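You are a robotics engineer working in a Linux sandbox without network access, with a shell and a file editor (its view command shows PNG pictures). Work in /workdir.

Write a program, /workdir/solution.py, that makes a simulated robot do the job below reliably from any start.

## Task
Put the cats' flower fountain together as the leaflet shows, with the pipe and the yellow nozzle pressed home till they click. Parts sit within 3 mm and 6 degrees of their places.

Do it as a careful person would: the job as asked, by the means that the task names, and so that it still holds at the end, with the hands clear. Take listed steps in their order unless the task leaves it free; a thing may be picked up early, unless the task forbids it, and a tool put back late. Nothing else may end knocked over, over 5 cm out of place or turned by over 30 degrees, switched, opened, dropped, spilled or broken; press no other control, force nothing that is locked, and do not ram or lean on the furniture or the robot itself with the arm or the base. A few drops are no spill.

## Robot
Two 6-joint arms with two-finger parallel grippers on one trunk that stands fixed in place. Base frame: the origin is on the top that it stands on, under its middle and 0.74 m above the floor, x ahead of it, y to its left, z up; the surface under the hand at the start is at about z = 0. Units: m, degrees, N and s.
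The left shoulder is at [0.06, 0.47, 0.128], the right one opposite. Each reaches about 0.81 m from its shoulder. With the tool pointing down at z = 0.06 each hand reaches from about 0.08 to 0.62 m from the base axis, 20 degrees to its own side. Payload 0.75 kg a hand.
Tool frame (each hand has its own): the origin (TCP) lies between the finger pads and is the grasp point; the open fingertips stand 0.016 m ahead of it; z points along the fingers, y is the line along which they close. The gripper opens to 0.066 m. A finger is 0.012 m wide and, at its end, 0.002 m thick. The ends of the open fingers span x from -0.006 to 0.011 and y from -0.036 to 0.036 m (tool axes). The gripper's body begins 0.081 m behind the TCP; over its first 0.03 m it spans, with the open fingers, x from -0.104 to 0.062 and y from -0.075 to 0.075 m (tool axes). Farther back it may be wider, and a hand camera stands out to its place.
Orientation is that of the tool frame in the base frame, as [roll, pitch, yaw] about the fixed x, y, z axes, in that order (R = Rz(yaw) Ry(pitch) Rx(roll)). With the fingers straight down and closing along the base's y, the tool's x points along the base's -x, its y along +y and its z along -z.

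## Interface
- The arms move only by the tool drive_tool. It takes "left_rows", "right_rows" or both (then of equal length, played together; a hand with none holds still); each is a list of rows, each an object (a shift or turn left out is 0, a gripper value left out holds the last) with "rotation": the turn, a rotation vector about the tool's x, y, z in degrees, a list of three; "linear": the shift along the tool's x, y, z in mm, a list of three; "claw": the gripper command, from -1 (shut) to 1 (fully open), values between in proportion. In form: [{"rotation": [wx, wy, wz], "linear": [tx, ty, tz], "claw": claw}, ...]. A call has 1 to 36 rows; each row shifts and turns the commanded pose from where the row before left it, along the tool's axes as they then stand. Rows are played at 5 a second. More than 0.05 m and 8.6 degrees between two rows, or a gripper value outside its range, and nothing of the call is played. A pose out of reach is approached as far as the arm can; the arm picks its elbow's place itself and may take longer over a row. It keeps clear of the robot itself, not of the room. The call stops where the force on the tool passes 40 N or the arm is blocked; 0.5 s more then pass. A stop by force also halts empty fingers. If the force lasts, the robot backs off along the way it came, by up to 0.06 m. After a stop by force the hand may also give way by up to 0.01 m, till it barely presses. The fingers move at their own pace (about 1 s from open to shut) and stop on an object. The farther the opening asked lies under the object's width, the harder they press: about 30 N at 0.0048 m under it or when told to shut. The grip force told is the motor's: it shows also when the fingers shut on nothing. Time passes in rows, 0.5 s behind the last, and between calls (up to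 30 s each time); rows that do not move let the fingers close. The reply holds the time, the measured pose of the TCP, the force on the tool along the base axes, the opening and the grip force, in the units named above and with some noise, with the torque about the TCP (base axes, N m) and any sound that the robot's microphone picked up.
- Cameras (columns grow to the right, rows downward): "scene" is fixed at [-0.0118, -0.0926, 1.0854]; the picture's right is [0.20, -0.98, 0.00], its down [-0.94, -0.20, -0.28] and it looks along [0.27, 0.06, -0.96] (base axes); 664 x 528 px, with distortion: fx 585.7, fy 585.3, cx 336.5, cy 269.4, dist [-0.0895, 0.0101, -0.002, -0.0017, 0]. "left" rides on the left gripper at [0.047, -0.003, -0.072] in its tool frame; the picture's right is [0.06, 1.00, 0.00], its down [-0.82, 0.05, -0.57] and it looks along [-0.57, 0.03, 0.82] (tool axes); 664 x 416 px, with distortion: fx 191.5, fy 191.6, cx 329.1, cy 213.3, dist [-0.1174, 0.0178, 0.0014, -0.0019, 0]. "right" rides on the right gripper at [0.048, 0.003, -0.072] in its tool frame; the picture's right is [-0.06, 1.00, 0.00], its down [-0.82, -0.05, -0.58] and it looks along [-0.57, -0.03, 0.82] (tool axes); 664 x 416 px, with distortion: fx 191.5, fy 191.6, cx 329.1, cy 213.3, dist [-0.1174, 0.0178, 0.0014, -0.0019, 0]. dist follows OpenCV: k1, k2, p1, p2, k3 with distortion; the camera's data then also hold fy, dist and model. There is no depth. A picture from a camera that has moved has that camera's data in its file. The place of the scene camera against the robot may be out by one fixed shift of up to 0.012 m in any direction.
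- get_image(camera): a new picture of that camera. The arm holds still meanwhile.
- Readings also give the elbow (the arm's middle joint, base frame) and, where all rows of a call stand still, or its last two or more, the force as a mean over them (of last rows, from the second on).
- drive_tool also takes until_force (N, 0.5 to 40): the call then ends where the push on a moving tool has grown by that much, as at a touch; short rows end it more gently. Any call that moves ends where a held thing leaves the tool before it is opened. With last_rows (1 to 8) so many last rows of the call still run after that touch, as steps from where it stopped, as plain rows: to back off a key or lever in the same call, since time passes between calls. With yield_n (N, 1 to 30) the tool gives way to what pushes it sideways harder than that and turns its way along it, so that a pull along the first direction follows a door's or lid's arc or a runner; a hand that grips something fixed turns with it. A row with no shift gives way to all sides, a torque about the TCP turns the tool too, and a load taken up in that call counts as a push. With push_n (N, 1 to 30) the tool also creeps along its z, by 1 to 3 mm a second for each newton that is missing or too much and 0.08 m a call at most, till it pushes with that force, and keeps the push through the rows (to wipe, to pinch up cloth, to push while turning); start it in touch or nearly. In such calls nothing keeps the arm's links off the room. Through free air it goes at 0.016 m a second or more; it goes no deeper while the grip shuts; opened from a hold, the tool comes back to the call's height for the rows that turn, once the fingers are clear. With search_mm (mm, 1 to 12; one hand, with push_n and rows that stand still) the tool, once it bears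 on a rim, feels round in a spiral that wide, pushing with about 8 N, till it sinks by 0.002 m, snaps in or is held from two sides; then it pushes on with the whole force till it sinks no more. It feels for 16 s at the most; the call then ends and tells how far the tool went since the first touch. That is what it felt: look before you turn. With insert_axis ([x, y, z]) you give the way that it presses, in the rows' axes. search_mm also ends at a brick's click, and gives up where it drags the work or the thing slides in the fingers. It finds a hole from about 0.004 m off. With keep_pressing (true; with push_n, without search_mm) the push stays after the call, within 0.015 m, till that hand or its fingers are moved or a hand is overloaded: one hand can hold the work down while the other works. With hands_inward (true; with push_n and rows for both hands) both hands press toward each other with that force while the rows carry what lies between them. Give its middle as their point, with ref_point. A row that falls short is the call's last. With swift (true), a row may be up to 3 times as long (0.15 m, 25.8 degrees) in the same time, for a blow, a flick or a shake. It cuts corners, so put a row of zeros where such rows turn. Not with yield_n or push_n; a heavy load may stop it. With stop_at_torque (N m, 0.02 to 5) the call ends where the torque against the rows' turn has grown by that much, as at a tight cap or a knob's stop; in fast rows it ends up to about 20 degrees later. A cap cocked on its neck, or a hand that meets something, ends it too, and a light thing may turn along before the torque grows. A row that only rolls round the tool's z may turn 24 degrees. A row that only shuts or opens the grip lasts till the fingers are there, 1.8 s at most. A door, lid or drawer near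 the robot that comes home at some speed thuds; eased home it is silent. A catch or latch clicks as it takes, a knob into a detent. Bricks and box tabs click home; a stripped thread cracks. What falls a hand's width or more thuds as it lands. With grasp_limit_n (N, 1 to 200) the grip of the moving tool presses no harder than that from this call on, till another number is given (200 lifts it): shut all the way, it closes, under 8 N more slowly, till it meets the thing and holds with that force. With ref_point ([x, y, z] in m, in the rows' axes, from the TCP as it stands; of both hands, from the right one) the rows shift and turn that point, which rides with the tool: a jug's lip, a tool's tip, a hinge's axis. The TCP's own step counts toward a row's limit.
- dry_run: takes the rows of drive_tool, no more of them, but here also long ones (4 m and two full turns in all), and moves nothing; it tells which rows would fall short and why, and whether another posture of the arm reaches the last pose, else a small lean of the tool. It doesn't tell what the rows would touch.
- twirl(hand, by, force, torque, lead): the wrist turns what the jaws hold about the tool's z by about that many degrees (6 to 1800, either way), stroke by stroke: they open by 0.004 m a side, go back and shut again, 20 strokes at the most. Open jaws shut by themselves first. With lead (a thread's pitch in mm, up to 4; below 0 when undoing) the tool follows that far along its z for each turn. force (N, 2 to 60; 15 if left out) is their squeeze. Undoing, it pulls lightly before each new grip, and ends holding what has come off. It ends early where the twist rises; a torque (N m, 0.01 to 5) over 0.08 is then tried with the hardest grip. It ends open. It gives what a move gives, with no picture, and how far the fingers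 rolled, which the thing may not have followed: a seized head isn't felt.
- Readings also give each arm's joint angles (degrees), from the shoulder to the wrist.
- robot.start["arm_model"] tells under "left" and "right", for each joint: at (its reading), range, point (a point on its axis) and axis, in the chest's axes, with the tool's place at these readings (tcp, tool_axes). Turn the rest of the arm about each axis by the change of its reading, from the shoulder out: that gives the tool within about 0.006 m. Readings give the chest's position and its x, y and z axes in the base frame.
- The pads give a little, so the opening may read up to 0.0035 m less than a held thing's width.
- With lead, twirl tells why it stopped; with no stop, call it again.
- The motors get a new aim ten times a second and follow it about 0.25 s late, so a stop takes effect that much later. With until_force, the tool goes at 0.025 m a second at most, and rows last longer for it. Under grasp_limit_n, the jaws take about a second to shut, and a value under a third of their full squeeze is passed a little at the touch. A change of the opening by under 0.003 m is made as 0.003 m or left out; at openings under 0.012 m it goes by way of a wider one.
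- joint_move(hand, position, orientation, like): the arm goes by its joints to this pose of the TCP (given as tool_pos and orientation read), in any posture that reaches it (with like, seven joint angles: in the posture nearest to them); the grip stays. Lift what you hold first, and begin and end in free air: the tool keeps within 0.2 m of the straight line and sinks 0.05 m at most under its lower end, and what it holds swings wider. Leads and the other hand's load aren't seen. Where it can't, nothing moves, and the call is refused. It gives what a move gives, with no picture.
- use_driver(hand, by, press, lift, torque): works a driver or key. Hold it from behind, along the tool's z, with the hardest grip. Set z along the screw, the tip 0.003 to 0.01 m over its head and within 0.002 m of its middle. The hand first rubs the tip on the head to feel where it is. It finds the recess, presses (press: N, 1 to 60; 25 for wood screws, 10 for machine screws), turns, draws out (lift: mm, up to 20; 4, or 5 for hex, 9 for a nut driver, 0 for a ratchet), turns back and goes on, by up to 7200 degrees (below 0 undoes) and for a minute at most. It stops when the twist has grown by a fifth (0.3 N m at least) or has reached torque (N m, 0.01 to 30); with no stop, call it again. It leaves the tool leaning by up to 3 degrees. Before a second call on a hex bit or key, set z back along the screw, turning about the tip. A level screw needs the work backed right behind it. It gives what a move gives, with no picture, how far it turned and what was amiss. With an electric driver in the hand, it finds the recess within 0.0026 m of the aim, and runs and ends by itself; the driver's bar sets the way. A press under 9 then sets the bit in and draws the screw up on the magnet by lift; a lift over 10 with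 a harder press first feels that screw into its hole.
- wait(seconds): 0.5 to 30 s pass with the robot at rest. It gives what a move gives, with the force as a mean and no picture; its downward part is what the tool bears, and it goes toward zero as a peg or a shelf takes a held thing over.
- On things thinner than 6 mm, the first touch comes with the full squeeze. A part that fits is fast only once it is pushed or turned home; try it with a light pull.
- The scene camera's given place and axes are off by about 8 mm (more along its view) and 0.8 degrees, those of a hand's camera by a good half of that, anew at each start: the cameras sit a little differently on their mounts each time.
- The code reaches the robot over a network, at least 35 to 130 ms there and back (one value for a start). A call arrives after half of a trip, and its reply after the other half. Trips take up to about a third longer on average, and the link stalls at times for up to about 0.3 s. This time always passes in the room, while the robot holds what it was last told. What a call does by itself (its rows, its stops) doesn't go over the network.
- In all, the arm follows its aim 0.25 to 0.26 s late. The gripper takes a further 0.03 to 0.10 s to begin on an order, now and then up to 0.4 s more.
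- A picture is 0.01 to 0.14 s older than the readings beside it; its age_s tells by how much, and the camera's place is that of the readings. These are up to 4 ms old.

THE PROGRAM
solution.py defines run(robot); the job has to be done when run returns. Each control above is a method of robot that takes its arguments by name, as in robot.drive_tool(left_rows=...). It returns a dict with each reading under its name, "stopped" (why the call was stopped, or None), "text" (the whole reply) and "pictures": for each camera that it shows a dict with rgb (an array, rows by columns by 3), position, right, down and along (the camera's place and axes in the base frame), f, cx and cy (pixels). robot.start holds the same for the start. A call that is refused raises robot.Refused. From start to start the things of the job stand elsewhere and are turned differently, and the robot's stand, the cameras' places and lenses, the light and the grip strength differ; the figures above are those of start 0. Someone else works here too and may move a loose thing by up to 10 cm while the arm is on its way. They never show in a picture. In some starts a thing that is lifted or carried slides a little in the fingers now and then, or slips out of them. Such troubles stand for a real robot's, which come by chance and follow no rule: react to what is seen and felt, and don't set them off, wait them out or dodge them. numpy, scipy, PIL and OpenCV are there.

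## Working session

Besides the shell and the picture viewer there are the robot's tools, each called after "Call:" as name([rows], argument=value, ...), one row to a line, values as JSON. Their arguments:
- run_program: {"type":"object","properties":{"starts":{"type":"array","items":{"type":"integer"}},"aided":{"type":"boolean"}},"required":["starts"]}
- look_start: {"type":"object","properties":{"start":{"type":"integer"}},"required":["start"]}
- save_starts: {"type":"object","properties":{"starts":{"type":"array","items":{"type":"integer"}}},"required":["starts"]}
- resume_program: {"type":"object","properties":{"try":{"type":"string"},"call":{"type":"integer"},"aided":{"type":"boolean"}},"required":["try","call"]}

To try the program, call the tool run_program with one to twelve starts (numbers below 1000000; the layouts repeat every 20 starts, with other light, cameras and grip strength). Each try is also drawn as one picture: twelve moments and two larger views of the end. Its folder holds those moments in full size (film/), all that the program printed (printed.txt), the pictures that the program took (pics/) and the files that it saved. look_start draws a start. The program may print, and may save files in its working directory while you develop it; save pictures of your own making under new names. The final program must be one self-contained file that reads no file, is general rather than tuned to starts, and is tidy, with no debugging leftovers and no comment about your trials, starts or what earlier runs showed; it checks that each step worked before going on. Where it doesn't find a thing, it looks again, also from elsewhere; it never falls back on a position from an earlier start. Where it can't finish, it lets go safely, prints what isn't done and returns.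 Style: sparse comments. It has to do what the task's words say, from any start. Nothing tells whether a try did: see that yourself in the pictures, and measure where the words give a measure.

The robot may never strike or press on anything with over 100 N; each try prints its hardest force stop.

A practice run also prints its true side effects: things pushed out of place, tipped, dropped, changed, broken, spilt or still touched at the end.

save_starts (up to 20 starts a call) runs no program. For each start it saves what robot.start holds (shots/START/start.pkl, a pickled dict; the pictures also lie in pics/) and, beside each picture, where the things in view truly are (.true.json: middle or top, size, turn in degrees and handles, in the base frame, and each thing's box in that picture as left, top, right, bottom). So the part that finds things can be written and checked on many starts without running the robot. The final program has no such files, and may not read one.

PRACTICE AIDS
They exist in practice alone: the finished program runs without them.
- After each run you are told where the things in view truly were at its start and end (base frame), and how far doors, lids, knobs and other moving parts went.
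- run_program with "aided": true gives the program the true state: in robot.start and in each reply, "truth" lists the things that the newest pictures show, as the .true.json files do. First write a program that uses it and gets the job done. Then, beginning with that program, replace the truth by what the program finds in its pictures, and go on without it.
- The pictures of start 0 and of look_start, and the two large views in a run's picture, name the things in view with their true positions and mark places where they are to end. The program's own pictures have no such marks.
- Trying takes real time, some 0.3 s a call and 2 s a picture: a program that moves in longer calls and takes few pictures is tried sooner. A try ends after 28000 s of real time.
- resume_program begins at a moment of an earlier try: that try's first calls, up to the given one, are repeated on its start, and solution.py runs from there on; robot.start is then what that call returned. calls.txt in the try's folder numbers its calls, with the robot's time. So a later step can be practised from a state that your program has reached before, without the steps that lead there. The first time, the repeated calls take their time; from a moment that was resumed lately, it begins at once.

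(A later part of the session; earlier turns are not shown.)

```bash
cd /workdir && cat src/p3_arm.py src/p4_eyes.py
```

```text
# ---------------------------------------------------------------- arms

class Joints(Frame):
    """The joints of an arm. Its errors are six offsets and the sag of the middle four."""

    def __init__(self, belief, start, name):
        model, chest = start['arm_model'][name], np.array(start['chest position']) * 1000
        used = [0, 1, 3, 4, 5, 6]
        self.zero, self.limits = np.array(model['at'])[used] * DEG, np.array(model['range'])[used] * DEG
        self.points, self.axes = np.array(model['point'])[used] * 1000 + chest, np.array(model['axis'])[used]
        self.axes /= norm(self.axes, axis=1)[:, None]
        self.tool = pose(Rotation.from_matrix(np.transpose(model['tool_axes'])).as_matrix(),
                         np.array(model['tcp']) * 1000 + chest)
        self.shoulder, self.wrist = self.points[1], carry(inv(self.tool), self.points[4])
        self.upper, self.fore = self.points[2] - self.shoulder, self.points[4] - self.points[2]
        self.error = np.array([0, 0, 0, 0, 0, 0, -0.4, -1, 0, 0]) * DEG
        self.q = self.zero
        base = Frame(belief, None, ONE, spread(4, 4, 0.35, 0.35))
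        super().__init__(belief, base, self.tool, np.array([1, 1, 2, 2.5, 2.5, 2.5, 0.6, 0.8, 0.5, 0.5]) * DEG)

    def forward(self, q):
        """The tool's pose, and the twist of each joint."""
        T, twists = ONE, np.zeros((6, 6))
        for k, (point, axis) in enumerate(zip(self.points, self.axes)):
            twists[3:, k] = T[:3, :3] @ axis
            twists[:3, k] = skew(carry(T, point)) @ twists[3:, k]
            R = spin(axis * (q[k] - self.zero[k]))
            T = T @ pose(R, point - R @ point)
        return T @ self.tool, twists

    def inverse(self, T):
        """The joint angles with the elbow up and the wrist bent down, and how near to a limit they are."""
        axes, q = self.axes, np.zeros(6)
        target = carry(T, self.wrist) - self.shoulder
        a, b = norm(self.upper), norm(self.fore)
        bend = np.arccos(np.clip((target @ target - a * a - b * b) / (2 * a * b), -1, 0.9999))
        q[2] = bend - angle_about(axes[2], self.upper, self.fore)
        q[0] = angle_about(axes[0], skew(axes[1]) @ Z, target)
        R = spin(axes[0] * q[0])
        q[1] = angle_about(axes[1], self.upper + spin(axes[2] * q[2]) @ self.fore, R.T @ target)
        R = (R @ spin(axes[1] * (q[1] + q[2]))).T @ T[:3, :3] @ self.tool[:3, :3].T
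        fore, last = self.fore / b, axes[5] * np.sign(axes[5] @ self.tool[:3, 2])
        q[4] = np.arccos(np.clip(fore @ R @ last, -1, 1)) - angle_about(axes[4], fore, last)
        q[3] = angle_about(axes[3], spin(axes[4] * q[4]) @ last, R @ last)
        R = (spin(axes[3] * q[3]) @ spin(axes[4] * q[4])).T @ R
        q[5] = angle_about(axes[5], self.tool[:3, 0], R @ self.tool[:3, 0])
        q = wrap(q + self.zero, 2 * np.pi)
        room = np.minimum(q - self.limits[:, 0], self.limits[:, 1] - q).min()
        return q, min(room, bend - 12 * DEG, q[4] - 12 * DEG, 100 * DEG - abs(q[3])) / DEG

    def bent(self, q):
        T, twists = self.forward(q)
        lever = (twists[:3] + skew(T[:3, 3]).T @ twists[3:])[2] / 400
        spring = np.hstack([np.eye(6), np.diag(lever)[:, 1:5]])
        T, twists = self.forward(q + spring @ self.error)
        return T, twists @ spring

    def set(self, q):
        self.q = q
        self.T, self.twists = self.bent(q)

    def correct(self, change):
        self.error = self.error + change
        self.set(self.q)

    def locate(self):
        W, J = self.parent.locate()
        J[:, self.slot] += adjoint(W) @ self.twists
        return W @ self.T, J


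def between(A, B, t):
    change = as_twist(inv(A) @ B)
    return pose(A[:3, :3] @ spin(change[3:] * t), A[:3, 3] + t * (B[:3, 3] - A[:3, 3]))


def row(A, B):
    change = as_twist(inv(A) @ B)
    return {'linear': change[:3].tolist(), 'rotation': (change[3:] / DEG).tolist()}


class Arm:
    PLAY = np.array([0.3, 0.55, 0.5, 0.1, 0.1, 0.3]) * DEG
    STIFFNESS = np.array([250, 250, 300, 45, 45, 20]) * 1000.0
    DRIFT = spread(0.35, 0.35, 0.1, 0.1)

    def __init__(self, robot, belief, name, on_reply):
        self.robot, self.name, self.on_reply = robot, name, on_reply
        self.joints = Joints(belief, robot.start, name)
        self.tool = Frame(belief, self.joints, ONE, self.DRIFT)
        self.side = np.sign(self.joints.shoulder[1])
        self.read(robot.start)
        self.aim, self.bias = self.joints.q, np.zeros(6)
        self.mount = inv(self.reading) @ Picture(robot.start['pictures'][name]).pose
        self.camera = Frame(belief, self.tool, self.mount, spread(3.5, 3.5, 0.4, 0.4))
        self.camera.name, self.camera.arm = name, self
        self.load = None

    def read(self, reply):
        get = lambda key: np.array(reply[f'{self.name}_{key}'])
        self.width, self.force = float(get('width')) * 1000, get('force')
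        self.now_at(pose(Rotation.from_euler('xyz', get('orientation'), degrees=True).as_matrix(),
                         get('tool_pos') * 1000))

    def now_at(self, reading):
        """Takes a reading; what the arm's model leaves unexplained changes as it moves."""
        before, self.reading = self.joints.T, reading
        self.joints.set(self.joints.inverse(reading)[0])
        keep = np.exp(-apart(before, self.joints.T) / 150)
        P, slot = self.tool.belief.P, self.tool.slot
        P[slot] *= keep
        P[:, slot] *= keep
        self.tool.T = as_pose(keep * as_twist(self.tool.T))
        self.tool.loosen(self.DRIFT * np.sqrt(1 - keep ** 2))

    def doubt(self):
        self.joints.loosen(np.full(10, 0.25 * DEG))
        self.camera.loosen(spread(0.5, 0.5, 0.1, 0.1))
        self.tool.loosen(spread(1, 1, 0.3, 0.3))

    def angles(self, goal):
        """The joint readings at which the tool truly has this pose, and their room to the limits."""
        goal = inv(self.joints.parent.world) @ goal @ inv(self.tool.T)
        reading = goal @ inv(self.joints.T) @ self.reading
        for _ in range(3):
            q, room = self.joints.inverse(reading)
            reading = goal @ inv(self.joints.bent(q)[0]) @ self.joints.forward(q)[0]
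        return self.joints.inverse(reading)

    def balls(self, tool=None, q=None):
        """Centres and radii of balls that cover the hand and the arm."""
        tool, q = (self.tool.world, self.joints.q) if tool is None else (tool, q)
        joints = self.joints
        change = (q - joints.zero)[:, None] * joints.axes
        elbow = joints.shoulder + spin(change[0]) @ spin(change[1]) @ joints.upper
        corners = [joints.shoulder, elbow, carry(tool, joints.wrist), carry(tool, -125 * Z)]
        links = np.vstack([np.linspace(a, b, 8) for a, b in zip(corners, corners[1:])])
        hand = hand_points(self.width)
        radii = np.interp(hand[:, 2], (-80, 16), (13, 2.5))
        return np.vstack([carry(tool, hand), links]), np.concatenate([radii, np.full(len(links), 45)])

    def drive(self, rows, **options):
        for first in range(0, len(rows), 36):
            reply = self.robot.drive_tool(**{self.name + '_rows': rows[first:first + 36]}, **options)
            self.on_reply(reply)
            if reply['stopped']:
                self.aim = self.joints.q
                break
        return reply

    def follow(self, path, touching=False, force=None, gain=None):
        """Moves through joint angles, leading each joint by its friction's play."""
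        start = here = self.joints.q
        slack, rows = np.zeros(6), []
        before = self.joints.forward(self.aim)[0]
        for q in path:
            moving = abs(q - here) > 0.04 * DEG
            slack = np.where(moving, np.sign(q - here) * self.PLAY, slack)
            here = np.where(moving, q, here)
            self.aim = here + slack + self.bias
            if force is not None:
                T, twists = self.joints.forward(q)
                self.aim = self.aim + force @ (twists[:3] + skew(T[:3, 3]).T @ twists[3:]) / self.STIFFNESS
            after = self.joints.forward(self.aim)[0]
            change = as_twist(inv(before) @ after)
            count = int(max(norm(change[:3]) / 45, norm(change[3:]) / (8.3 * DEG))) + 1
            poses = [between(before, after, k / count) for k in range(count + 1)]
            rows += [row(a, b) for a, b in zip(poses, poses[1:])]
            before = after
        reply = self.drive(rows + [{}, {}])
        if not reply['stopped'] and not touching:
            gain = gain or np.interp(abs(here - start).max() / DEG, (1, 15), (0.4, 1))
            self.bias = np.clip(self.bias + gain * (here - self.joints.q), -2 * DEG, 2 * DEG)
        return reply

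    def slide(self, goal, pace=8, **options):
        """Moves the tool along a straight line, by about `pace` a row."""
        start = self.tool.world
        count = int(apart(start, goal) / pace) + 1
        return self.follow([self.angles(between(start, goal, (k + 1) / count))[0] for k in range(count)], **options)

    def stroke(self, goal):
        """Draws back from a pose and comes down to it, each joint always from the same side."""
        back = self.angles(shift(z=7) @ goal)[0] + np.array([0.7, 0, 0, 0, 0, 0.8]) * DEG
        near, last = (self.angles(shift(z=height) @ goal)[0] for height in (3, 0))
        self.follow([back, back, (back + near) / 2, near, (near + last) / 2, last], gain=0.7)

    def push(self, force):
        return self.follow([self.joints.q] * 3, touching=True, force=-force * Z)

    def feel(self):
        """Feels round for a hole under the load."""
        self.drive([{}] * 5, push_n=4, search_mm=4, insert_axis=(-self.tool.world[2, :3]).tolist())
        self.aim = self.joints.q

    def settle(self, goal, within=1.0, point=np.zeros(3), tries=3):
        for _ in range(tries):
            miss = carry(self.tool.world, point) - carry(goal, point)
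            if norm(miss * (1, 1, 0.6)) < within and norm(as_twist(inv(goal) @ self.tool.world)[3:]) < within * DEG:
                break
            self.slide(goal)

    def route(self, start, goal):
        """Poses on the way: the wrist goes straight while the tool turns about the vertical."""
        joints = self.joints
        q0, q1 = joints.inverse(start)[0], joints.inverse(goal)[0]
        turns = (q1 - q0)[[0, 5]] @ np.sign(joints.axes[[0, 5], 2]) / DEG
        yaw = turns + wrap(yaw_of(goal @ inv(start)) - turns)
        wrists = carry(start, joints.wrist), carry(goal, joints.wrist)
        length = max(norm(wrists[1] - wrists[0]) / 32, norm(goal[:3, 3] - start[:3, 3]) / 32, abs(yaw) / 5.5,
                     norm(as_twist(inv(start) @ goal)[3:]) / (5.5 * DEG))
        poses = []
        for t in np.linspace(0, 1, int(length) + 4)[1:]:
            t = t - 0.4 * np.sin(2 * np.pi * t) / (2 * np.pi)
            T = turn(Z, t * yaw) @ between(start, turn(Z, -yaw) @ goal, t)
            poses.append(pose(T[:3, :3], wrists[0] + t * (wrists[1] - wrists[0]) - T[:3, :3] @ joints.wrist))
        return poses

    def travel(self, goal):
        reply = self.follow([self.angles(T)[0] for T in self.route(self.tool.world, goal)])
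        if reply['stopped']:
            raise Trouble(f'the {self.name} arm was stopped: {reply["stopped"]}')

    def grip(self, width, squeeze=200):
        self.drive([{'claw': float(np.clip(width / 33 - 1, -1, 1))}, {}, {}], grasp_limit_n=squeeze)


# ---------------------------------------------------------------- looking

WORK_ZONE = np.array([(110, -600), (520, 600)])
TRAY_FLOOR = 5


class Eyes:
    def __init__(self, robot, belief, arms, parts):
        self.robot, self.belief, self.arms, self.parts = robot, belief, arms, parts
        self.scene = Frame(belief, None, Picture(robot.start['pictures']['scene']).pose, spread(7, 10, 0.7, 0.7))
        self.scene.name, self.scene.arm = 'scene', None
        self.random = np.random.default_rng(0)

    def shoot(self, camera):
        picture = Picture(self.robot.get_image(camera=camera.name)['pictures'][camera.name])
        picture.camera, picture.seen, picture.missed = camera, {}, []
        if camera.arm:
            camera.arm.now_at(picture.pose @ inv(camera.arm.mount))
            picture.bare = picture.clear.copy()
            picture.mask_fingers(inv(camera.T), camera.arm.width)
        return picture

    def viewer(self, picture, part):
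        """A function from the part's pose before the camera to those of its edges that show."""
        camera = inv(picture.camera.world)
        others = [(other.shape, camera @ other.world) for other in self.parts if other.there and other is not part]
        balls = [arm.balls() for arm in self.arms if arm is not picture.camera.arm]
        centres, radii = carry(camera, np.vstack([b[0] for b in balls])), np.concatenate([b[1] for b in balls])

        def in_line(points, centres, radii):
            length = norm(points, axis=1, keepdims=True)
            along = points / length @ centres.T
            nearest = along.clip(0, length)
            return (centres ** 2).sum(1) - 2 * nearest * along + nearest ** 2 < radii ** 2

        def visible(T):
            edges = part.shape.edges
            edges = edges[faces(edges, T[None])[0] & picture.shows(carry(T, edges[:, :3]))]
            points, middle = carry(T, edges[:, :3]), carry(T, part.shape.middle)[None]
            near = in_line(middle, centres, radii + part.shape.size)[0]
            hidden = in_line(points, centres[near], radii[near]).any(1)
            for shape, W in others + [(part.shape, T)]:
                if in_line(middle, carry(W, shape.middle)[None], shape.size + part.shape.size).any():
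                    hidden |= shape.hides(carry(inv(W), points), inv(W)[:3, 3], -0.5 if W is T else 1.3)
            return edges[~hidden]

        return visible

    def climb(self, picture, edges, poses, blur, shake, most=120):
        """The best of many poses, bettered in ever sharper pictures. `shake` moves one by about a pixel."""
        edges = edges[faces(edges, poses[:60]).mean(0) > 0.12]
        edges = edges[self.random.permutation(len(edges))[:most]]
        scores = np.concatenate([picture.scores(edges, some, blur) for some in np.array_split(poses, len(poses) // 3000 + 1)])
        poses = poses[np.argsort(-scores)[:30]]
        while blur > 0.9:
            twists = self.random.standard_normal((len(poses), 30, 6)) @ shake.T * blur * 0.6
            twists[:, 0] = 0
            poses, blur = np.repeat(poses, 30, 0) @ as_poses(twists.reshape(-1, 6)), blur / 1.6
            scores = picture.scores(edges, poses, blur).reshape(-1, 30)
            best = np.arange(len(scores)) * 30 + scores.argmax(1)
            poses = poses[np.concatenate([np.argsort(-scores.ravel())[:10], best[np.argsort(-scores.max(1))[:20]]])]
        return poses

    @staticmethod
    def floor(picture, shape, T):
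        """The part of a fit's error that no number of edge points averages out."""
        ray = carry(T, shape.middle)
        pixel = norm(ray) / picture.focal[0]
        along = T[:3, :3].T @ ray / shape.size * 0.12 * pixel
        covariance = np.diag(np.repeat([0.1 + 0.08 * pixel, 0.15 * pixel / shape.size + 0.05 * DEG], 3) ** 2)
        covariance[:3, :3] += np.outer(along, along)
        return covariance

    def fit(self, picture, part, tries=1):
        """Fits a part near where it is believed to be; None if too little of it would show."""
        expected, covariance = self.belief.expect(part, picture.camera)
        floor = self.floor(picture, part.shape, expected)
        visible = self.viewer(picture, part)
        edges = visible(expected)
        if len(edges) < 18:
            return None
        uv = picture.project(carry(expected, edges[:, :3]))
        extent = np.sqrt(uv.var(0).sum())
        if extent < 2.5:
            return None
        root = np.linalg.cholesky(covariance + floor)
        draw = lambda count: expected @ as_poses(self.random.standard_normal((count, 6)) @ root.T * 1.2)
        stray = np.sqrt(np.mean([(picture.project(carry(T, edges[:, :3])) - uv) ** 2 for T in draw(20)]))
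        starts = [expected] if stray < 3 else []
        for k in range(tries if stray > 1 else 0):
            blur = 1.6 ** round(np.log(np.clip(min(stray / (3 + 2 * k), extent / 4), 1, 7)) / np.log(1.6))
            starts.append(self.climb(picture, edges, draw(min(int(200 * stray), 3000)), blur, root / stray)[0])
        fits = [Fit(picture, visible, start, expected, covariance + floor) for start in starts]
        fit = max(fits, key=lambda fit: fit.merit - 0.002 * fit.surprise ** 2)
        fit.floor = floor
        fit.good = fit.merit > np.interp(stray, (1.5, 5), (0.42, 0.52)) and fit.surprise < 4.8
        return fit

    def accept(self, picture, part, fit):
        self.belief.fuse(part, picture.camera, fit.pose, fit.information, fit.force, fit.floor)
        picture.seen[part] = fit

    def doubt(self, picture, part, fit):
        """Allows that the part has moved or the arm is not where it seems, if that fits clearly better."""
        before = self.belief.P.copy()
        part.loosen(PLAY[part.state])
        if part.root is not part and all(other.root is not part.root for other in picture.seen):
            part.root.loosen(PLAY[part.root.state])
        if picture.camera.arm and not picture.seen and part.state != 'held':
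            picture.camera.arm.doubt()
        wide = self.fit(picture, part, 3)
        margin = -0.02 if fit.surprise > 4.8 else 0.06 if part.state in ('held', 'put') else 0.1 + 3 / fit.count
        if wide and wide.good and wide.merit > max(0.55, fit.merit + margin):
            return wide
        self.belief.P = before
        return fit

    def look(self, camera, *wanted):
        """Takes a picture and updates the belief by all known parts in it, the clearest first."""
        picture = self.shoot(camera)
        fits = {part: self.fit(picture, part) for part in self.parts if part.there and part.shape.colour}
        for part in sorted(filter(fits.get, fits), key=lambda part: -fits[part].merit * fits[part].count ** 0.15):
            fit = self.fit(picture, part) if picture.seen else fits[part]
            if fit and not (fit.good and fit.quality > 0.75):
                if part in wanted and fit.count > 25 or fit.count > 100 and not fit.good and not picture.seen:
                    fit = self.doubt(picture, part, fit)
            if fit and fit.good:
                self.accept(picture, part, fit)
            elif fit and fit.count > 30 and fit.quality < 0.35:
                picture.missed.append(part)
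        return picture

    def turned(self, picture, part):
        """By how many edge points the part fits better when it is turned half round."""
        met = []
        for _ in range(2):
            fit = self.fit(picture, part)
            met.append(fit.met.sum() if fit and fit.count else 0)
            part.move(turn(Z, 180))
        return met[1] - met[0]

    def calibrate(self, arm):
        """Finds the hand camera's mount from the open fingers in its picture."""
        picture = self.shoot(arm.camera)
        picture.clear, edges = picture.bare, finger_edges(arm.width)
        expected, covariance = self.belief.expect(arm.tool, arm.camera)
        root = np.linalg.cholesky(covariance)
        poses = expected @ as_poses(self.random.standard_normal((3000, 6)) @ root.T * 1.2)
        start = self.climb(picture, edges, poses, 1.6 ** 3, root / 8)[0]
        floor = np.diag(spread(0.2, 0.3, 0.15, 0.15) ** 2)
        fit = Fit(picture, lambda T: edges, start, expected, covariance + floor)
        if fit.quality > 0.6:
            self.belief.fuse(arm.tool, arm.camera, fit.pose, fit.information, fit.force, floor)
        return fit

    def find(self, picture, part):
        """Looks for a part all over the picture, where its colour shows."""
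        shape, camera = part.shape, picture.camera.world
        height, size = shape.anchor
        pixel = (camera[2, 3] - height) / picture.focal[0]
        like = cv2.GaussianBlur(picture.likeness(KEYS.index(shape.colour)), (0, 0), max(1, 0.4 * size / pixel))
        v, u = np.nonzero((like * picture.clear)[::2, ::2] > 0.3)
        if len(u) < 2:
            return None
        rays = picture.rays(np.column_stack([u, v]) * 2.0) @ camera[:3, :3].T
        places = camera[:3, 3] + rays * (height + TRAY_FLOOR - camera[2, 3]) / rays[:, 2:].clip(None, -0.01)
        chance = like[2 * v, 2 * u] ** 3 * ((places[:, :2] > WORK_ZONE[0]) & (places[:, :2] < WORK_ZONE[1])).all(1)
        for other in self.parts:
            if other.there and other is not part and other.shape.colour:
                chance *= other.shape.distance(carry(inv(other.world), places * (1, 1, 0) + 8 * Z)) > 3
        if not chance.any():
            return None
        count = 20000
        twists = np.zeros((count, 6))
        twists[:, :2] = places[self.random.choice(len(u), count, p=chance / chance.sum()), :2]
        twists[:, :2] += self.random.normal(0, 0.25 * size, (count, 2))
        twists[:, 2] = TRAY_FLOOR * (part.name != 'basin')
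        twists[:, 5] = np.arctan2(*(camera[:2, 3] - twists[:, :2]).T[::-1]) + self.random.uniform(0, shape.period * DEG, count)
        edges = shape.edges
        blur = 1.6 ** round(np.log(np.clip(shape.size / pixel / 16, 1.6, 4)) / np.log(1.6))
        shake = np.diag([1, 1, 0, 0, 0, bool(shape.period) / shape.size]) * pixel
        poses = camera @ self.climb(picture, edges, inv(camera) @ as_poses(twists), blur, shake)
        return self.choose(picture, part, poses)

    def find_tray(self, picture, tray, part):
        """Looks for the rim of the tray that a part lies on."""
        camera = picture.camera.world
        twists = self.random.uniform(-1, 1, (12000, 6)) * spread(65, 0, 0, 2)
        poses = inv(camera) @ level(shift(z=-part.world[2, 3]) @ part.world) @ as_poses(twists)
        shake = np.diag([1, 1, 0, 0, 0, 1 / 200]) * camera[2, 3] / picture.focal[0]
        tray.T, tray.known = camera @ self.climb(picture, tray.shape.edges, poses, 1.6, shake, 400)[0], True

    def choose(self, picture, part, poses):
        """Adopts the best fitting of several resting poses, if it fits well."""
        starts = []
        for T in poses:
            if len(starts) < 4 and all(norm(T[:3, 3] - S[:3, 3]) > 8 for S in starts):
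                starts.append(T)
        if part.shape.period == 360:
            starts += [T @ turn(Z, 180) for T in starts]
        sigma = spread(8, 2 * (part.name != 'basin') + 0.2, 0.1, 6 * bool(part.shape.period) + 0.1)
        best = None
        for T in starts:
            part.reset(None, T, sigma)
            expected, covariance = self.belief.expect(part, picture.camera)
            floor = self.floor(picture, part.shape, expected)
            fit = Fit(picture, self.viewer(picture, part), expected, expected, covariance + floor)
            fit.floor, fit.start = floor, T
            if best is None or fit.merit > best.merit:
                best = fit
        part.known = best.merit > 0.5
        if part.known:
            part.reset(None, best.start, sigma)
            self.accept(picture, part, best)
        return best
```

```bash
cd /workdir && cat src/p5_plan.py src/p6_task.py
```

```text
# ---------------------------------------------------------------- planning

DOWN = turn(Y, 180)
PAD = np.array([2.5, 0, 8])
ROUND = range(0, 360, 15)

# Heights of the grip on the part, the best first, and its width by the hand's yaw.
GRIPS = {
    'pump': ((24,), {0: 34, 90: 40, 180: 34, 270: 40}),
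    'sponge': ((24,), {0: 34, 180: 34}),
    'pipe': ((38, 52, 66, 82), dict.fromkeys(ROUND, 12)),
    'holder': ((21,), dict.fromkeys(ROUND, 27)),
    'filter': ((19.5,), {90: 13, 270: 13, 0: 27, 180: 27}),
    'cover': ((22,), dict.fromkeys(ROUND, 38)),
    'flower': ((15,), dict.fromkeys(range(0, 360, 60), 50)),
    'nozzle': ((12,), dict.fromkeys(ROUND, 21.6)),
}
FIXTURES = [disc(50, (0, 400)), *[disc(r, (0, h), at=(60, y)) for y in (470, -470) for r, h in ((100, 40), (65, 200))]]


class Grasp:
    def __init__(self, part, height, yaw, lean):
        heights, widths = GRIPS[part.name]
        self.height, self.yaw, self.lean, self.width = height, yaw, lean, widths[yaw]
        self.opening, self.squeeze = min(66, self.width + 14), 8 if part.name == 'sponge' else 200
        self.cost = abs(lean) / 25 + (height - heights[0]) / 12
        self.T = shift(z=height) @ turn(Z, yaw) @ turn(Y, -lean) @ DOWN @ shift(*-PAD)


class Planner:
    def __init__(self, arms, parts):
        self.arms, self.parts = arms, parts

    def others(self, part):
        return [other for other in self.parts if other.known and other is not part and other.state != 'held']

    def clearance(self, points, part):
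        gaps = [block.distance(points).min() for block in FIXTURES] + [points[:, 2].min() + 2]
        for other in self.others(part):
            local = carry(inv(other.world), points)
            near = local[norm(local - other.shape.middle, axis=1) < other.shape.size + 15]
            if len(near):
                gaps.append(other.shape.distance(near).min())
        return min(gaps)

    def ceiling(self, part):
        """The height above which a load passes over everything."""
        return max([carry(other.world, other.shape.hull)[:, 2].max() for other in self.others(part)] + [105]) + 18

    def above(self, part, place):
        return shift(z=max(25, self.ceiling(part) - carry(place, part.shape.hull)[:, 2].min())) @ place

    def cost(self, arm, part, grasp, place):
        """How awkward it is to hold the part at this place and above it."""
        room = min(arm.angles(T @ grasp.T)[1] for T in (place, self.above(part, place)))
        if room < 3:
            return np.inf
        gap = self.clearance(carry(place @ grasp.T, hand_points(grasp.opening)), part)
        if gap < 1.5:
            return np.inf
        twist = abs(arm.angles(place @ grasp.T)[0][[3, 5]]) / DEG
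        return max(0, 30 - room) ** 2 / 60 + max(0, 10 - gap) ** 2 / 10 + twist @ (0.02, 0.005) + grasp.cost

    def grasps(self, part):
        grasps = [Grasp(part, *how) for how in itertools.product(*GRIPS[part.name], (-10, 0, 10, 20, 30, 38, 45))]
        return [g for g in grasps if part.shape.distance(carry(g.T, hand_points(g.opening))).min() > 0.5]

    def plan(self, part, seat):
        """An arm, a grasp and where to take the part: to its seat, or to where it can be taken anew."""
        grasps, period = self.grasps(part), part.shape.period or 15
        puts = {(arm, g): self.cost(arm, part, g, seat) for arm in self.arms for g in grasps}
        options = [(np.inf, None, None, None)]
        if part.state == 'held':
            arm = self.arms[part is self.arms[1].load]
            arm.grasp.T, picks = inv(part.T), {(arm, arm.grasp): 4}
            places = [seat @ turn(Z, yaw) for yaw in range(0, 360, period)]
            options += [(self.cost(arm, part, arm.grasp, place), arm, arm.grasp, place) for place in places]
        else:
            picks = {(arm, g): self.cost(arm, part, g, part.world) for arm in self.arms for g in grasps}
            options += [(cost + puts[arm, h], arm, g, seat) for (arm, g), cost in picks.items() for h in grasps
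                        if (h.height, h.lean) == (g.height, g.lean) and (h.yaw - g.yaw) % period == 0]
        best = min(options, key=lambda option: option[0])
        first, second = min(picks, key=picks.get), min(puts, key=puts.get)
        detour = picks[first] + puts[second] + 8
        if detour < best[0] and part.name != 'pipe':
            for x, y, yaw in itertools.product(range(150, 300, 30), range(-200, 201, 40), range(0, 360, 30)):
                place = shift(x, y) @ turn(Z, yaw)
                if self.clearance(carry(place, part.shape.hull) + 3 * Z, part) < 4.9:
                    continue
                cost = detour + self.cost(first[0], part, first[1], place)
                if cost < best[0]:
                    cost += self.cost(second[0], part, second[1], place)
                if cost < best[0]:
                    best = (cost, *first, place)
        if best[1] is None:
            raise Trouble(f'no hand can take the {part.name} to its place')
        return best[1:]

    def gap(self, arm, tool, busy):
        """The gap between an arm with its tool at this pose and some balls."""
        centres, radii = arm.balls(tool, arm.angles(tool)[0])
        return (cdist(centres, busy[0]) - radii[:, None] - busy[1]).min()

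    def lookout(self, arm, target, busy, slant):
        """A pose from which a hand sees the target at about this slant without being in the way."""
        bearing = np.arctan2(*(target - arm.joints.shoulder)[1::-1]) / DEG
        best = (np.inf, None)
        for aside, pitch, distance in itertools.product(range(-45, 46, 15), (-8, 0, 8, 16), (210, 240, 280, 330)):
            view = shift(*target) @ turn(Z, bearing + aside) @ turn(Y, -slant - pitch) @ shift(z=distance)
            tool = view @ turn(Y, 14) @ DOWN @ shift(*-arm.mount[:3, 3])
            cost = distance / 20 + abs(aside) / 15 + abs(pitch) / 6
            if (cost < best[0] and tool[2, 3] > self.ceiling(None) + 20 and arm.angles(tool)[1] > 8
                    and self.gap(arm, tool, busy) > 30 and self.clearance(carry(tool, hand_points(66)), None) > 30):
                best = (cost, tool)
        return best[1]


# ---------------------------------------------------------------- the job

# A part's place in the basin, and how far above it the part meets what guides it.
SEATS = {
    'pump': ((8, 0, 6), 8),
    'sponge': ((47, 0, 6), 8),
    'pipe': ((0, 0, 36), 11),
    'holder': ((0, 0, 54), 80),
    'filter': ((56.5, 0, 3.9), 5),
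    'cover': ((0, 0, 79), 53),
    'flower': ((0, 0, 107), 27),
    'nozzle': ((0, 0, 126), 9),
}
THREADED = ('holder', 'cover', 'flower', 'nozzle')
CLICKING = ('pipe', 'nozzle')
ASIDE = [(0, 0), (0, 0), (1.3, 0), (-1.3, 0), (0, 1.3), (0, -1.3), (1.6, 1.6), (-1.6, -1.6), (1.6, -1.6), (-1.6, 1.6)]


class Job:
    def __init__(self, robot):
        self.robot, self.belief = robot, Belief()
        self.arms = [Arm(robot, self.belief, name, self.on_reply) for name in ('left', 'right')]
        names = 'basin pump sponge pipe holder filter filter cover flower nozzle tray tray cup'.split()
        self.parts = [Part(self.belief, name) for name in names]
        self.basin, self.pump, _, self.pipe, self.holder, _, _, self.cover = self.parts[:8]
        self.steps, self.trays, self.cup = self.parts[1:10], self.parts[10:12], self.parts[12]
        self.eyes = Eyes(robot, self.belief, self.arms, self.parts)
        self.planner = Planner(self.arms, self.parts)
        self.done, self.clicks = [], 0

    def on_reply(self, reply):
        self.clicks += str(reply.get('heard')).count('snap')
        for arm in self.arms:
            arm.read(reply)

    def other(self, arm):
        return self.arms[arm is self.arms[0]]

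    # Moving and looking

    def rise(self, arm):
        lowest = carry(arm.tool.world, hand_points(arm.width))[:, 2].min()
        if arm.load:
            lowest = min(lowest, carry(arm.load.world, arm.load.shape.hull)[:, 2].min())
        missing = self.planner.ceiling(arm.load) - lowest
        if missing > 4:
            arm.slide(shift(z=missing) @ arm.tool.world, 18)

    def go(self, arm, goal):
        if apart(goal, arm.tool.world) > 12:
            self.rise(arm)
            arm.travel(goal)

    def rest(self, *arms):
        for arm in arms:
            self.go(arm, shift(280, 440 * arm.side, 240) @ DOWN)

    def view(self, target, slant, *wanted):
        """Looks at a place with the nearest free hand that can."""
        for arm in sorted(self.arms, key=lambda arm: -arm.side * target[1]):
            if not arm.load:
                self.rest(self.other(arm))
                tool = self.planner.lookout(arm, target, self.other(arm).balls(), slant)
                if tool is not None:
                    self.go(arm, tool)
                    return self.eyes.look(arm.camera, *wanted)
        return self.eyes.look(self.eyes.scene)

    def search(self, parts):
        """Looks for parts from above, then from ever more places, till a hand's camera has seen each."""
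        hints = [part.middle[:2] for part in parts + self.trays if part.known]
        hints += itertools.product((290, 400, 190), (0, 150, -150, 300, -300, 450, -450))
        views = [(np.append(xy, 10), slant) for slant in (12, 32) for xy in hints]
        for part in parts:
            part.known = False
        self.rest(*self.arms)
        picture = self.eyes.look(self.eyes.scene)
        for _ in range(40):
            for part in parts:
                if not part.known:
                    self.eyes.find(picture, part)
            parts = [part for part in parts if not (picture.camera.arm and picture.sure(part))]
            if not parts:
                return
            found = [part for part in parts if part.known]
            target, slant = (found[0].middle, 12) if found else views.pop(0)
            picture = self.view(target, slant, *found)
            if found and found[0] not in picture.seen:
                found[0].known = False
        raise Trouble('not found: ' + ', '.join(part.name for part in parts))

    def orient(self, part):
        """Settles which way round a part stands whose outline is the same both ways."""
        votes = 0
        for slant in (None, 8, 20, 0, 30):
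            picture = self.eyes.look(self.eyes.scene) if slant is None else self.view(part.middle, slant, part)
            votes += self.eyes.turned(picture, part)
            if slant is not None and abs(votes) > 25:
                break
        if votes > 0:
            part.move(turn(Z, 180))

    def survey(self):
        for arm in self.arms:
            self.eyes.calibrate(arm)
        self.search([self.cover, self.holder, self.basin])
        self.rest(*self.arms)
        picture = self.eyes.look(self.eyes.scene)
        for tray, part in zip(self.trays, (self.cover, self.holder)):
            self.eyes.find_tray(picture, tray, part)
        self.orient(self.basin)
        self.search(sorted((part for part in self.steps if not part.known), key=lambda part: -part.shape.size))
        self.cup.parent, self.cup.known = self.pipe, True
        self.orient(self.pump)

    def find_fountain(self):
        """Finds the basin again, with all that is in it."""
        top = self.cover if self.cover in self.done else self.basin
        family = [part for part in self.parts if part.root is self.basin and part.known]
        before, relative = top.world, inv(top.world) @ self.basin.world
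        probe = Part(self.belief, top.name)
        probe.T, probe.known = before, True
        self.parts.append(probe)
        self.basin.known = False
        try:
            self.search([probe])
        finally:
            self.parts.remove(probe)
            self.basin.known = True
        place = probe.world @ turn(Z, 180 * (abs(wrap(yaw_of(probe.world) - yaw_of(before))) > 90))
        self.basin.reset(None, level(shift(z=-(place @ relative)[2, 3]) @ place @ relative), spread(3, 0.2, 0.1, 2))
        self.view(self.basin.middle, 12, *family)

    # Taking

    def fetch(self, part):
        """Takes a part and lifts it."""
        arm, grasp, _ = self.planner.plan(part, self.seat(part))
        self.rest(self.other(arm))
        self.go(arm, self.planner.above(part, part.world) @ grasp.T)
        arm.grip(grasp.opening)
        lift = self.planner.above(part, part.world)[2, 3] - part.world[2, 3]
        for k, height in enumerate((min(45, lift), 12, 0, 0)):
            picture = self.eyes.look(arm.camera, part)
            if part in picture.missed or k == 0 and part not in picture.seen:
                self.rise(arm)
                self.lose(part)
                raise Trouble(f'the {part.name} is not where it was')
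            if k < 3:
                arm.slide(shift(z=height) @ part.world @ grasp.T, 12)
        arm.settle(part.world @ grasp.T, 1.2, PAD)
        self.eyes.look(arm.camera, part)
        arm.grip(0, grasp.squeeze)
        if not 0.55 * grasp.width < arm.width < grasp.width + 5:
            arm.grip(grasp.opening)
            raise Trouble(f'the grip on the {part.name} failed')
        self.hold(arm, part, grasp)
        arm.slide(shift(z=25) @ arm.tool.world, 5)
        self.inspect(arm, [arm.camera])
        self.rise(arm)

    def hold(self, arm, part, grasp):
        """Closing has centred the part between the fingers and set it square to them."""
        if self.cup.parent is part:
            self.cup.attach(None)
        arm.load, arm.grasp, arm.held_width, part.state = part, grasp, arm.width, 'held'
        part.shape = SHAPES.get('squeezed ' + part.name, part.shape)
        part.attach(arm.tool)
        part.loosen(spread(0.7, 0.5, 1.5, 1.5))
        closing, pad = grasp.T[:3, 1], carry(grasp.T, PAD)
        ways = [np.append(closing, np.cross(pad, closing)) / 0.2, np.append((0, 0, 0), np.cross(Z, closing)) / (0.5 * DEG)]
        if len(GRIPS[part.name][1]) < len(ROUND):
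            ways.append(np.append((0, 0, 0), Z) / (0.7 * DEG))
        self.belief.fuse(part, arm.tool, inv(grasp.T), np.transpose(ways) @ ways, np.zeros(6), np.zeros((6, 6)))

    def lose(self, part):
        part.attach(None)
        part.state, part.shape = 'lost', SHAPES[part.name]

    def check_grip(self, arm):
        if arm.load and arm.width < 0.6 * arm.held_width:
            part, arm.load = arm.load, None
            self.lose(part)
            raise Trouble(f'the {part.name} has slipped out of the fingers')

    def inspect(self, arm, cameras, *wanted):
        """Looks how the load lies in the fingers."""
        self.check_grip(arm)
        arm.load.loosen(spread(0.2, 0.2, 0.3, 0.25))
        return [self.eyes.look(camera, arm.load, *wanted) for camera in cameras]

    # Putting

    def seat(self, part):
        place = SEATS[part.name][0]
        if part.name == 'filter':
            return self.holder.world @ turn(Z, 180 * (self.steps.index(part) % 2)) @ shift(*place)
        return self.basin.world @ shift(*place)

    def depth(self, part):
        return part.world[2, 3] - self.seat(part)[2, 3]

    def goal(self, part, height):
        """The tool's pose that holds the part this far above its seat."""
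        T = shift(z=height) @ level(self.seat(part)) @ turn(Z, part.turned)
        if part.name in THREADED:
            axis = carry(self.pipe.world, Z * (T[2, 3] - self.pipe.world[2, 3]).clip(0, 98))
            guided = np.interp(SEATS[part.name][1] - height, (12, 30), (1, 0.3))
            T[:2, 3] += guided * (axis - T[:3, 3])[:2]
        elif part is self.pipe:
            T[:2, 3] = carry(self.pump.world, np.array([-8, 0, 41]))[:2]
        return shift(*part.aside) @ T @ inv(part.T)

    def post(self, arm, part, high):
        """Sets the other hand where its camera sees the part go in."""
        helper, low = self.other(arm), self.goal(part, 0)
        poses, hull = [high, low] + arm.route(arm.tool.world, high), part.shape.hull
        balls = [arm.balls(T, arm.angles(T)[0]) for T in poses] + [(carry(T @ part.T, hull), np.full(len(hull), 5)) for T in poses]
        target = (self.goal(part, SEATS[part.name][1]) @ part.T)[:3, 3]
        tool = self.planner.lookout(helper, target, [np.concatenate(some) for some in zip(*balls)], 55)
        if tool is None:
            self.rest(helper)
            return []
        self.go(helper, tool)
        self.eyes.look(helper.camera, self.basin)
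        return [helper.camera]

    def watch(self, arm, cameras, strict=False):
        family = [self.basin] + self.done
        pictures = self.inspect(arm, cameras, *family)
        if strict and not any(picture.sure(part) for picture in pictures for part in family):
            pictures.append(self.eyes.look(self.eyes.scene, *family))
        seen = [part for picture in pictures for part in family if part in picture.seen]
        missed = [part for picture in pictures for part in family if part in picture.missed]
        if not seen and (strict or missed) or strict and len(missed) > len(seen):
            self.basin.state = 'lost'
            raise Trouble('the basin is not where it was')

    def put(self, part, arm):
        mouth, cameras = SEATS[part.name][1], [arm.camera]
        part.aside = (0, 0)
        high = self.planner.above(part, self.goal(part, 0) @ part.T) @ inv(part.T)
        if part.name in THREADED + CLICKING:
            self.rise(arm)
            cameras += self.post(arm, part, high)
        else:
            self.rest(self.other(arm))
        self.go(arm, high)
        self.watch(arm, cameras, True)
        for height in (mouth + 16, mouth + 6):
            arm.slide(self.goal(part, height), 8)
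            self.watch(arm, cameras)
        for attempt, part.aside in enumerate(ASIDE):
            self.align(part, arm, mouth + 2.5)
            if self.insert(part, arm, cameras, attempt):
                return self.release(arm, self.basin)
            arm.slide(shift(z=max(2, mouth + 6 - self.depth(part))) @ arm.tool.world, 3, touching=True)
            arm.load.loosen(spread(0.5, 0.7, 1.5, 1))
            self.watch(arm, cameras)
        raise Trouble(f'the {part.name} does not go in')

    def align(self, part, arm, height):
        """Brings the part over its place in like strokes, in which the joints' friction repeats."""
        for k in range(6):
            goal = self.goal(part, height)
            arm.stroke(goal)
            miss = (arm.tool.world @ part.T - goal @ part.T)[:3, 3]
            if norm(miss * (1, 1, 0.4)) < 0.55 + 0.08 * k:
                return

    def lower(self, part, arm, end):
        """Lowers a part step by step; False if it bears on something first."""
        height = self.depth(part)
        while height > end:
            height = max(end, height - (6 if 9 < height < SEATS[part.name][1] - 5 else 3))
            arm.slide(self.goal(part, height), 1.5, touching=True)
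            self.check_grip(arm)
            if self.depth(part) - height > 3:
                return False
        return True

    def insert(self, part, arm, cameras, attempt):
        if part.name in ('holder', 'cover'):
            if not self.lower(part, arm, 37 if part is self.holder else 13):
                return False
            self.watch(arm, cameras)
        self.lower(part, arm, -2.5)
        if self.depth(part) > 3.5 and attempt % 3 == 1 and part.name in ('pump', 'pipe', 'filter'):
            arm.feel()
        if part.name in CLICKING and self.depth(part) < (5 if part is self.pipe else 11):
            self.press(part, arm)
            arm.load.loosen(spread(0.5, 1.5, 1.5, 1))
        self.inspect(arm, cameras)
        return self.depth(part) < 2.8

    def press(self, part, arm):
        """Presses straight down, ever harder, till it clicks."""
        due = CLICKING.index(part.name) + 1
        for force in (10, 15, 20, 25, 29, 32, 34):
            if self.clicks >= due or arm.push(force)['stopped']:
                break
        arm.push(2)

    def release(self, arm, parent):
        part, opening, arm.load = arm.load, arm.grasp.opening, None
        part.attach(parent)
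        part.loosen(spread(0.7, 1, 1, 1.5))
        part.state, part.shape = 'put', SHAPES[part.name]
        arm.grip(opening)
        if arm.width < opening - 4:
            arm.slide(shift(z=6) @ arm.tool.world, 2)
            arm.grip(opening)
        arm.slide(shift(z=30) @ arm.tool.world, 6)
        part.loosen(spread(0.5, 0.7, 0.7, 1))
        pictures = [self.eyes.look(arm.camera, part)]
        self.rise(arm)
        return pictures + [self.eyes.look(arm.camera, part)]

    def set_down(self, part, arm, place):
        self.rest(self.other(arm))
        self.go(arm, self.planner.above(part, place) @ inv(part.T))
        self.inspect(arm, [arm.camera])
        arm.slide(shift(z=8) @ place @ inv(part.T), 12)
        arm.slide(shift(z=-2) @ place @ inv(part.T), 2, touching=True)
        self.release(arm, None)
        part.state = 'loose'

    # Checking

    def astray(self, part):
        T, period = inv(self.seat(part)) @ part.world, part.shape.period
        return (norm(T[:2, 3]) > 3.5 or abs(T[2, 3]) > 2.2 or tilt_of(T) > (2.2 if part.shape.size > 60 else 4.5)
                or bool(period) and abs(wrap(yaw_of(T), period)) > 4.5)

    def seated(self, part, pictures):
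        """Whether the pictures show the part in its place; in doubt, more are taken."""
        for slant in (25, 45):
            if any(picture.sure(part) for picture in pictures) and not self.astray(part):
                break
            pictures = pictures + [self.view(part.middle, slant, part)]
        if not any(part in picture.seen for picture in pictures):
            self.lose(part)
            return False
        if self.astray(part):
            return False
        T = inv(self.basin.world) @ self.seat(part)
        T = shift(*T[:3, 3]) @ turn(Z, yaw_of(part.T))
        information = np.diag(spread(1.3, 0.4, 1 if part.name in CLICKING else 0.4, 1e3) ** -2)
        self.belief.fuse(part, self.basin, T, information, np.zeros(6), np.zeros((6, 6)))
        part.state = 'seated'
        return True

    def advance(self, part):
        """Takes the part one step nearer to its place; True once it sits there."""
        if self.basin.state == 'lost':
            self.find_fountain()
            self.basin.state = 'loose'
        if part.state == 'lost':
            self.search([part])
            part.state = 'loose'
        if part.state != 'held':
            self.fetch(part)
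        seat = self.seat(part)
        arm, _, place = self.planner.plan(part, seat)
        if place[2, 3] < 1:
            self.set_down(part, arm, place)
            return False
        part.turned = yaw_of(place) - yaw_of(seat)
        return self.seated(part, self.put(part, arm))

    def install(self, part):
        for _ in range(8):
            try:
                for arm in self.arms:
                    self.check_grip(arm)
                if self.advance(part):
                    return self.done.append(part)
            except Trouble as trouble:
                print(f'{part.name}: {trouble}')
        raise Trouble(f'the {part.name} would not go into its place')

    def work(self):
        self.survey()
        for part in self.steps:
            self.install(part)
        self.rest(*self.arms)


def run(robot):
    Job(robot).work()
```

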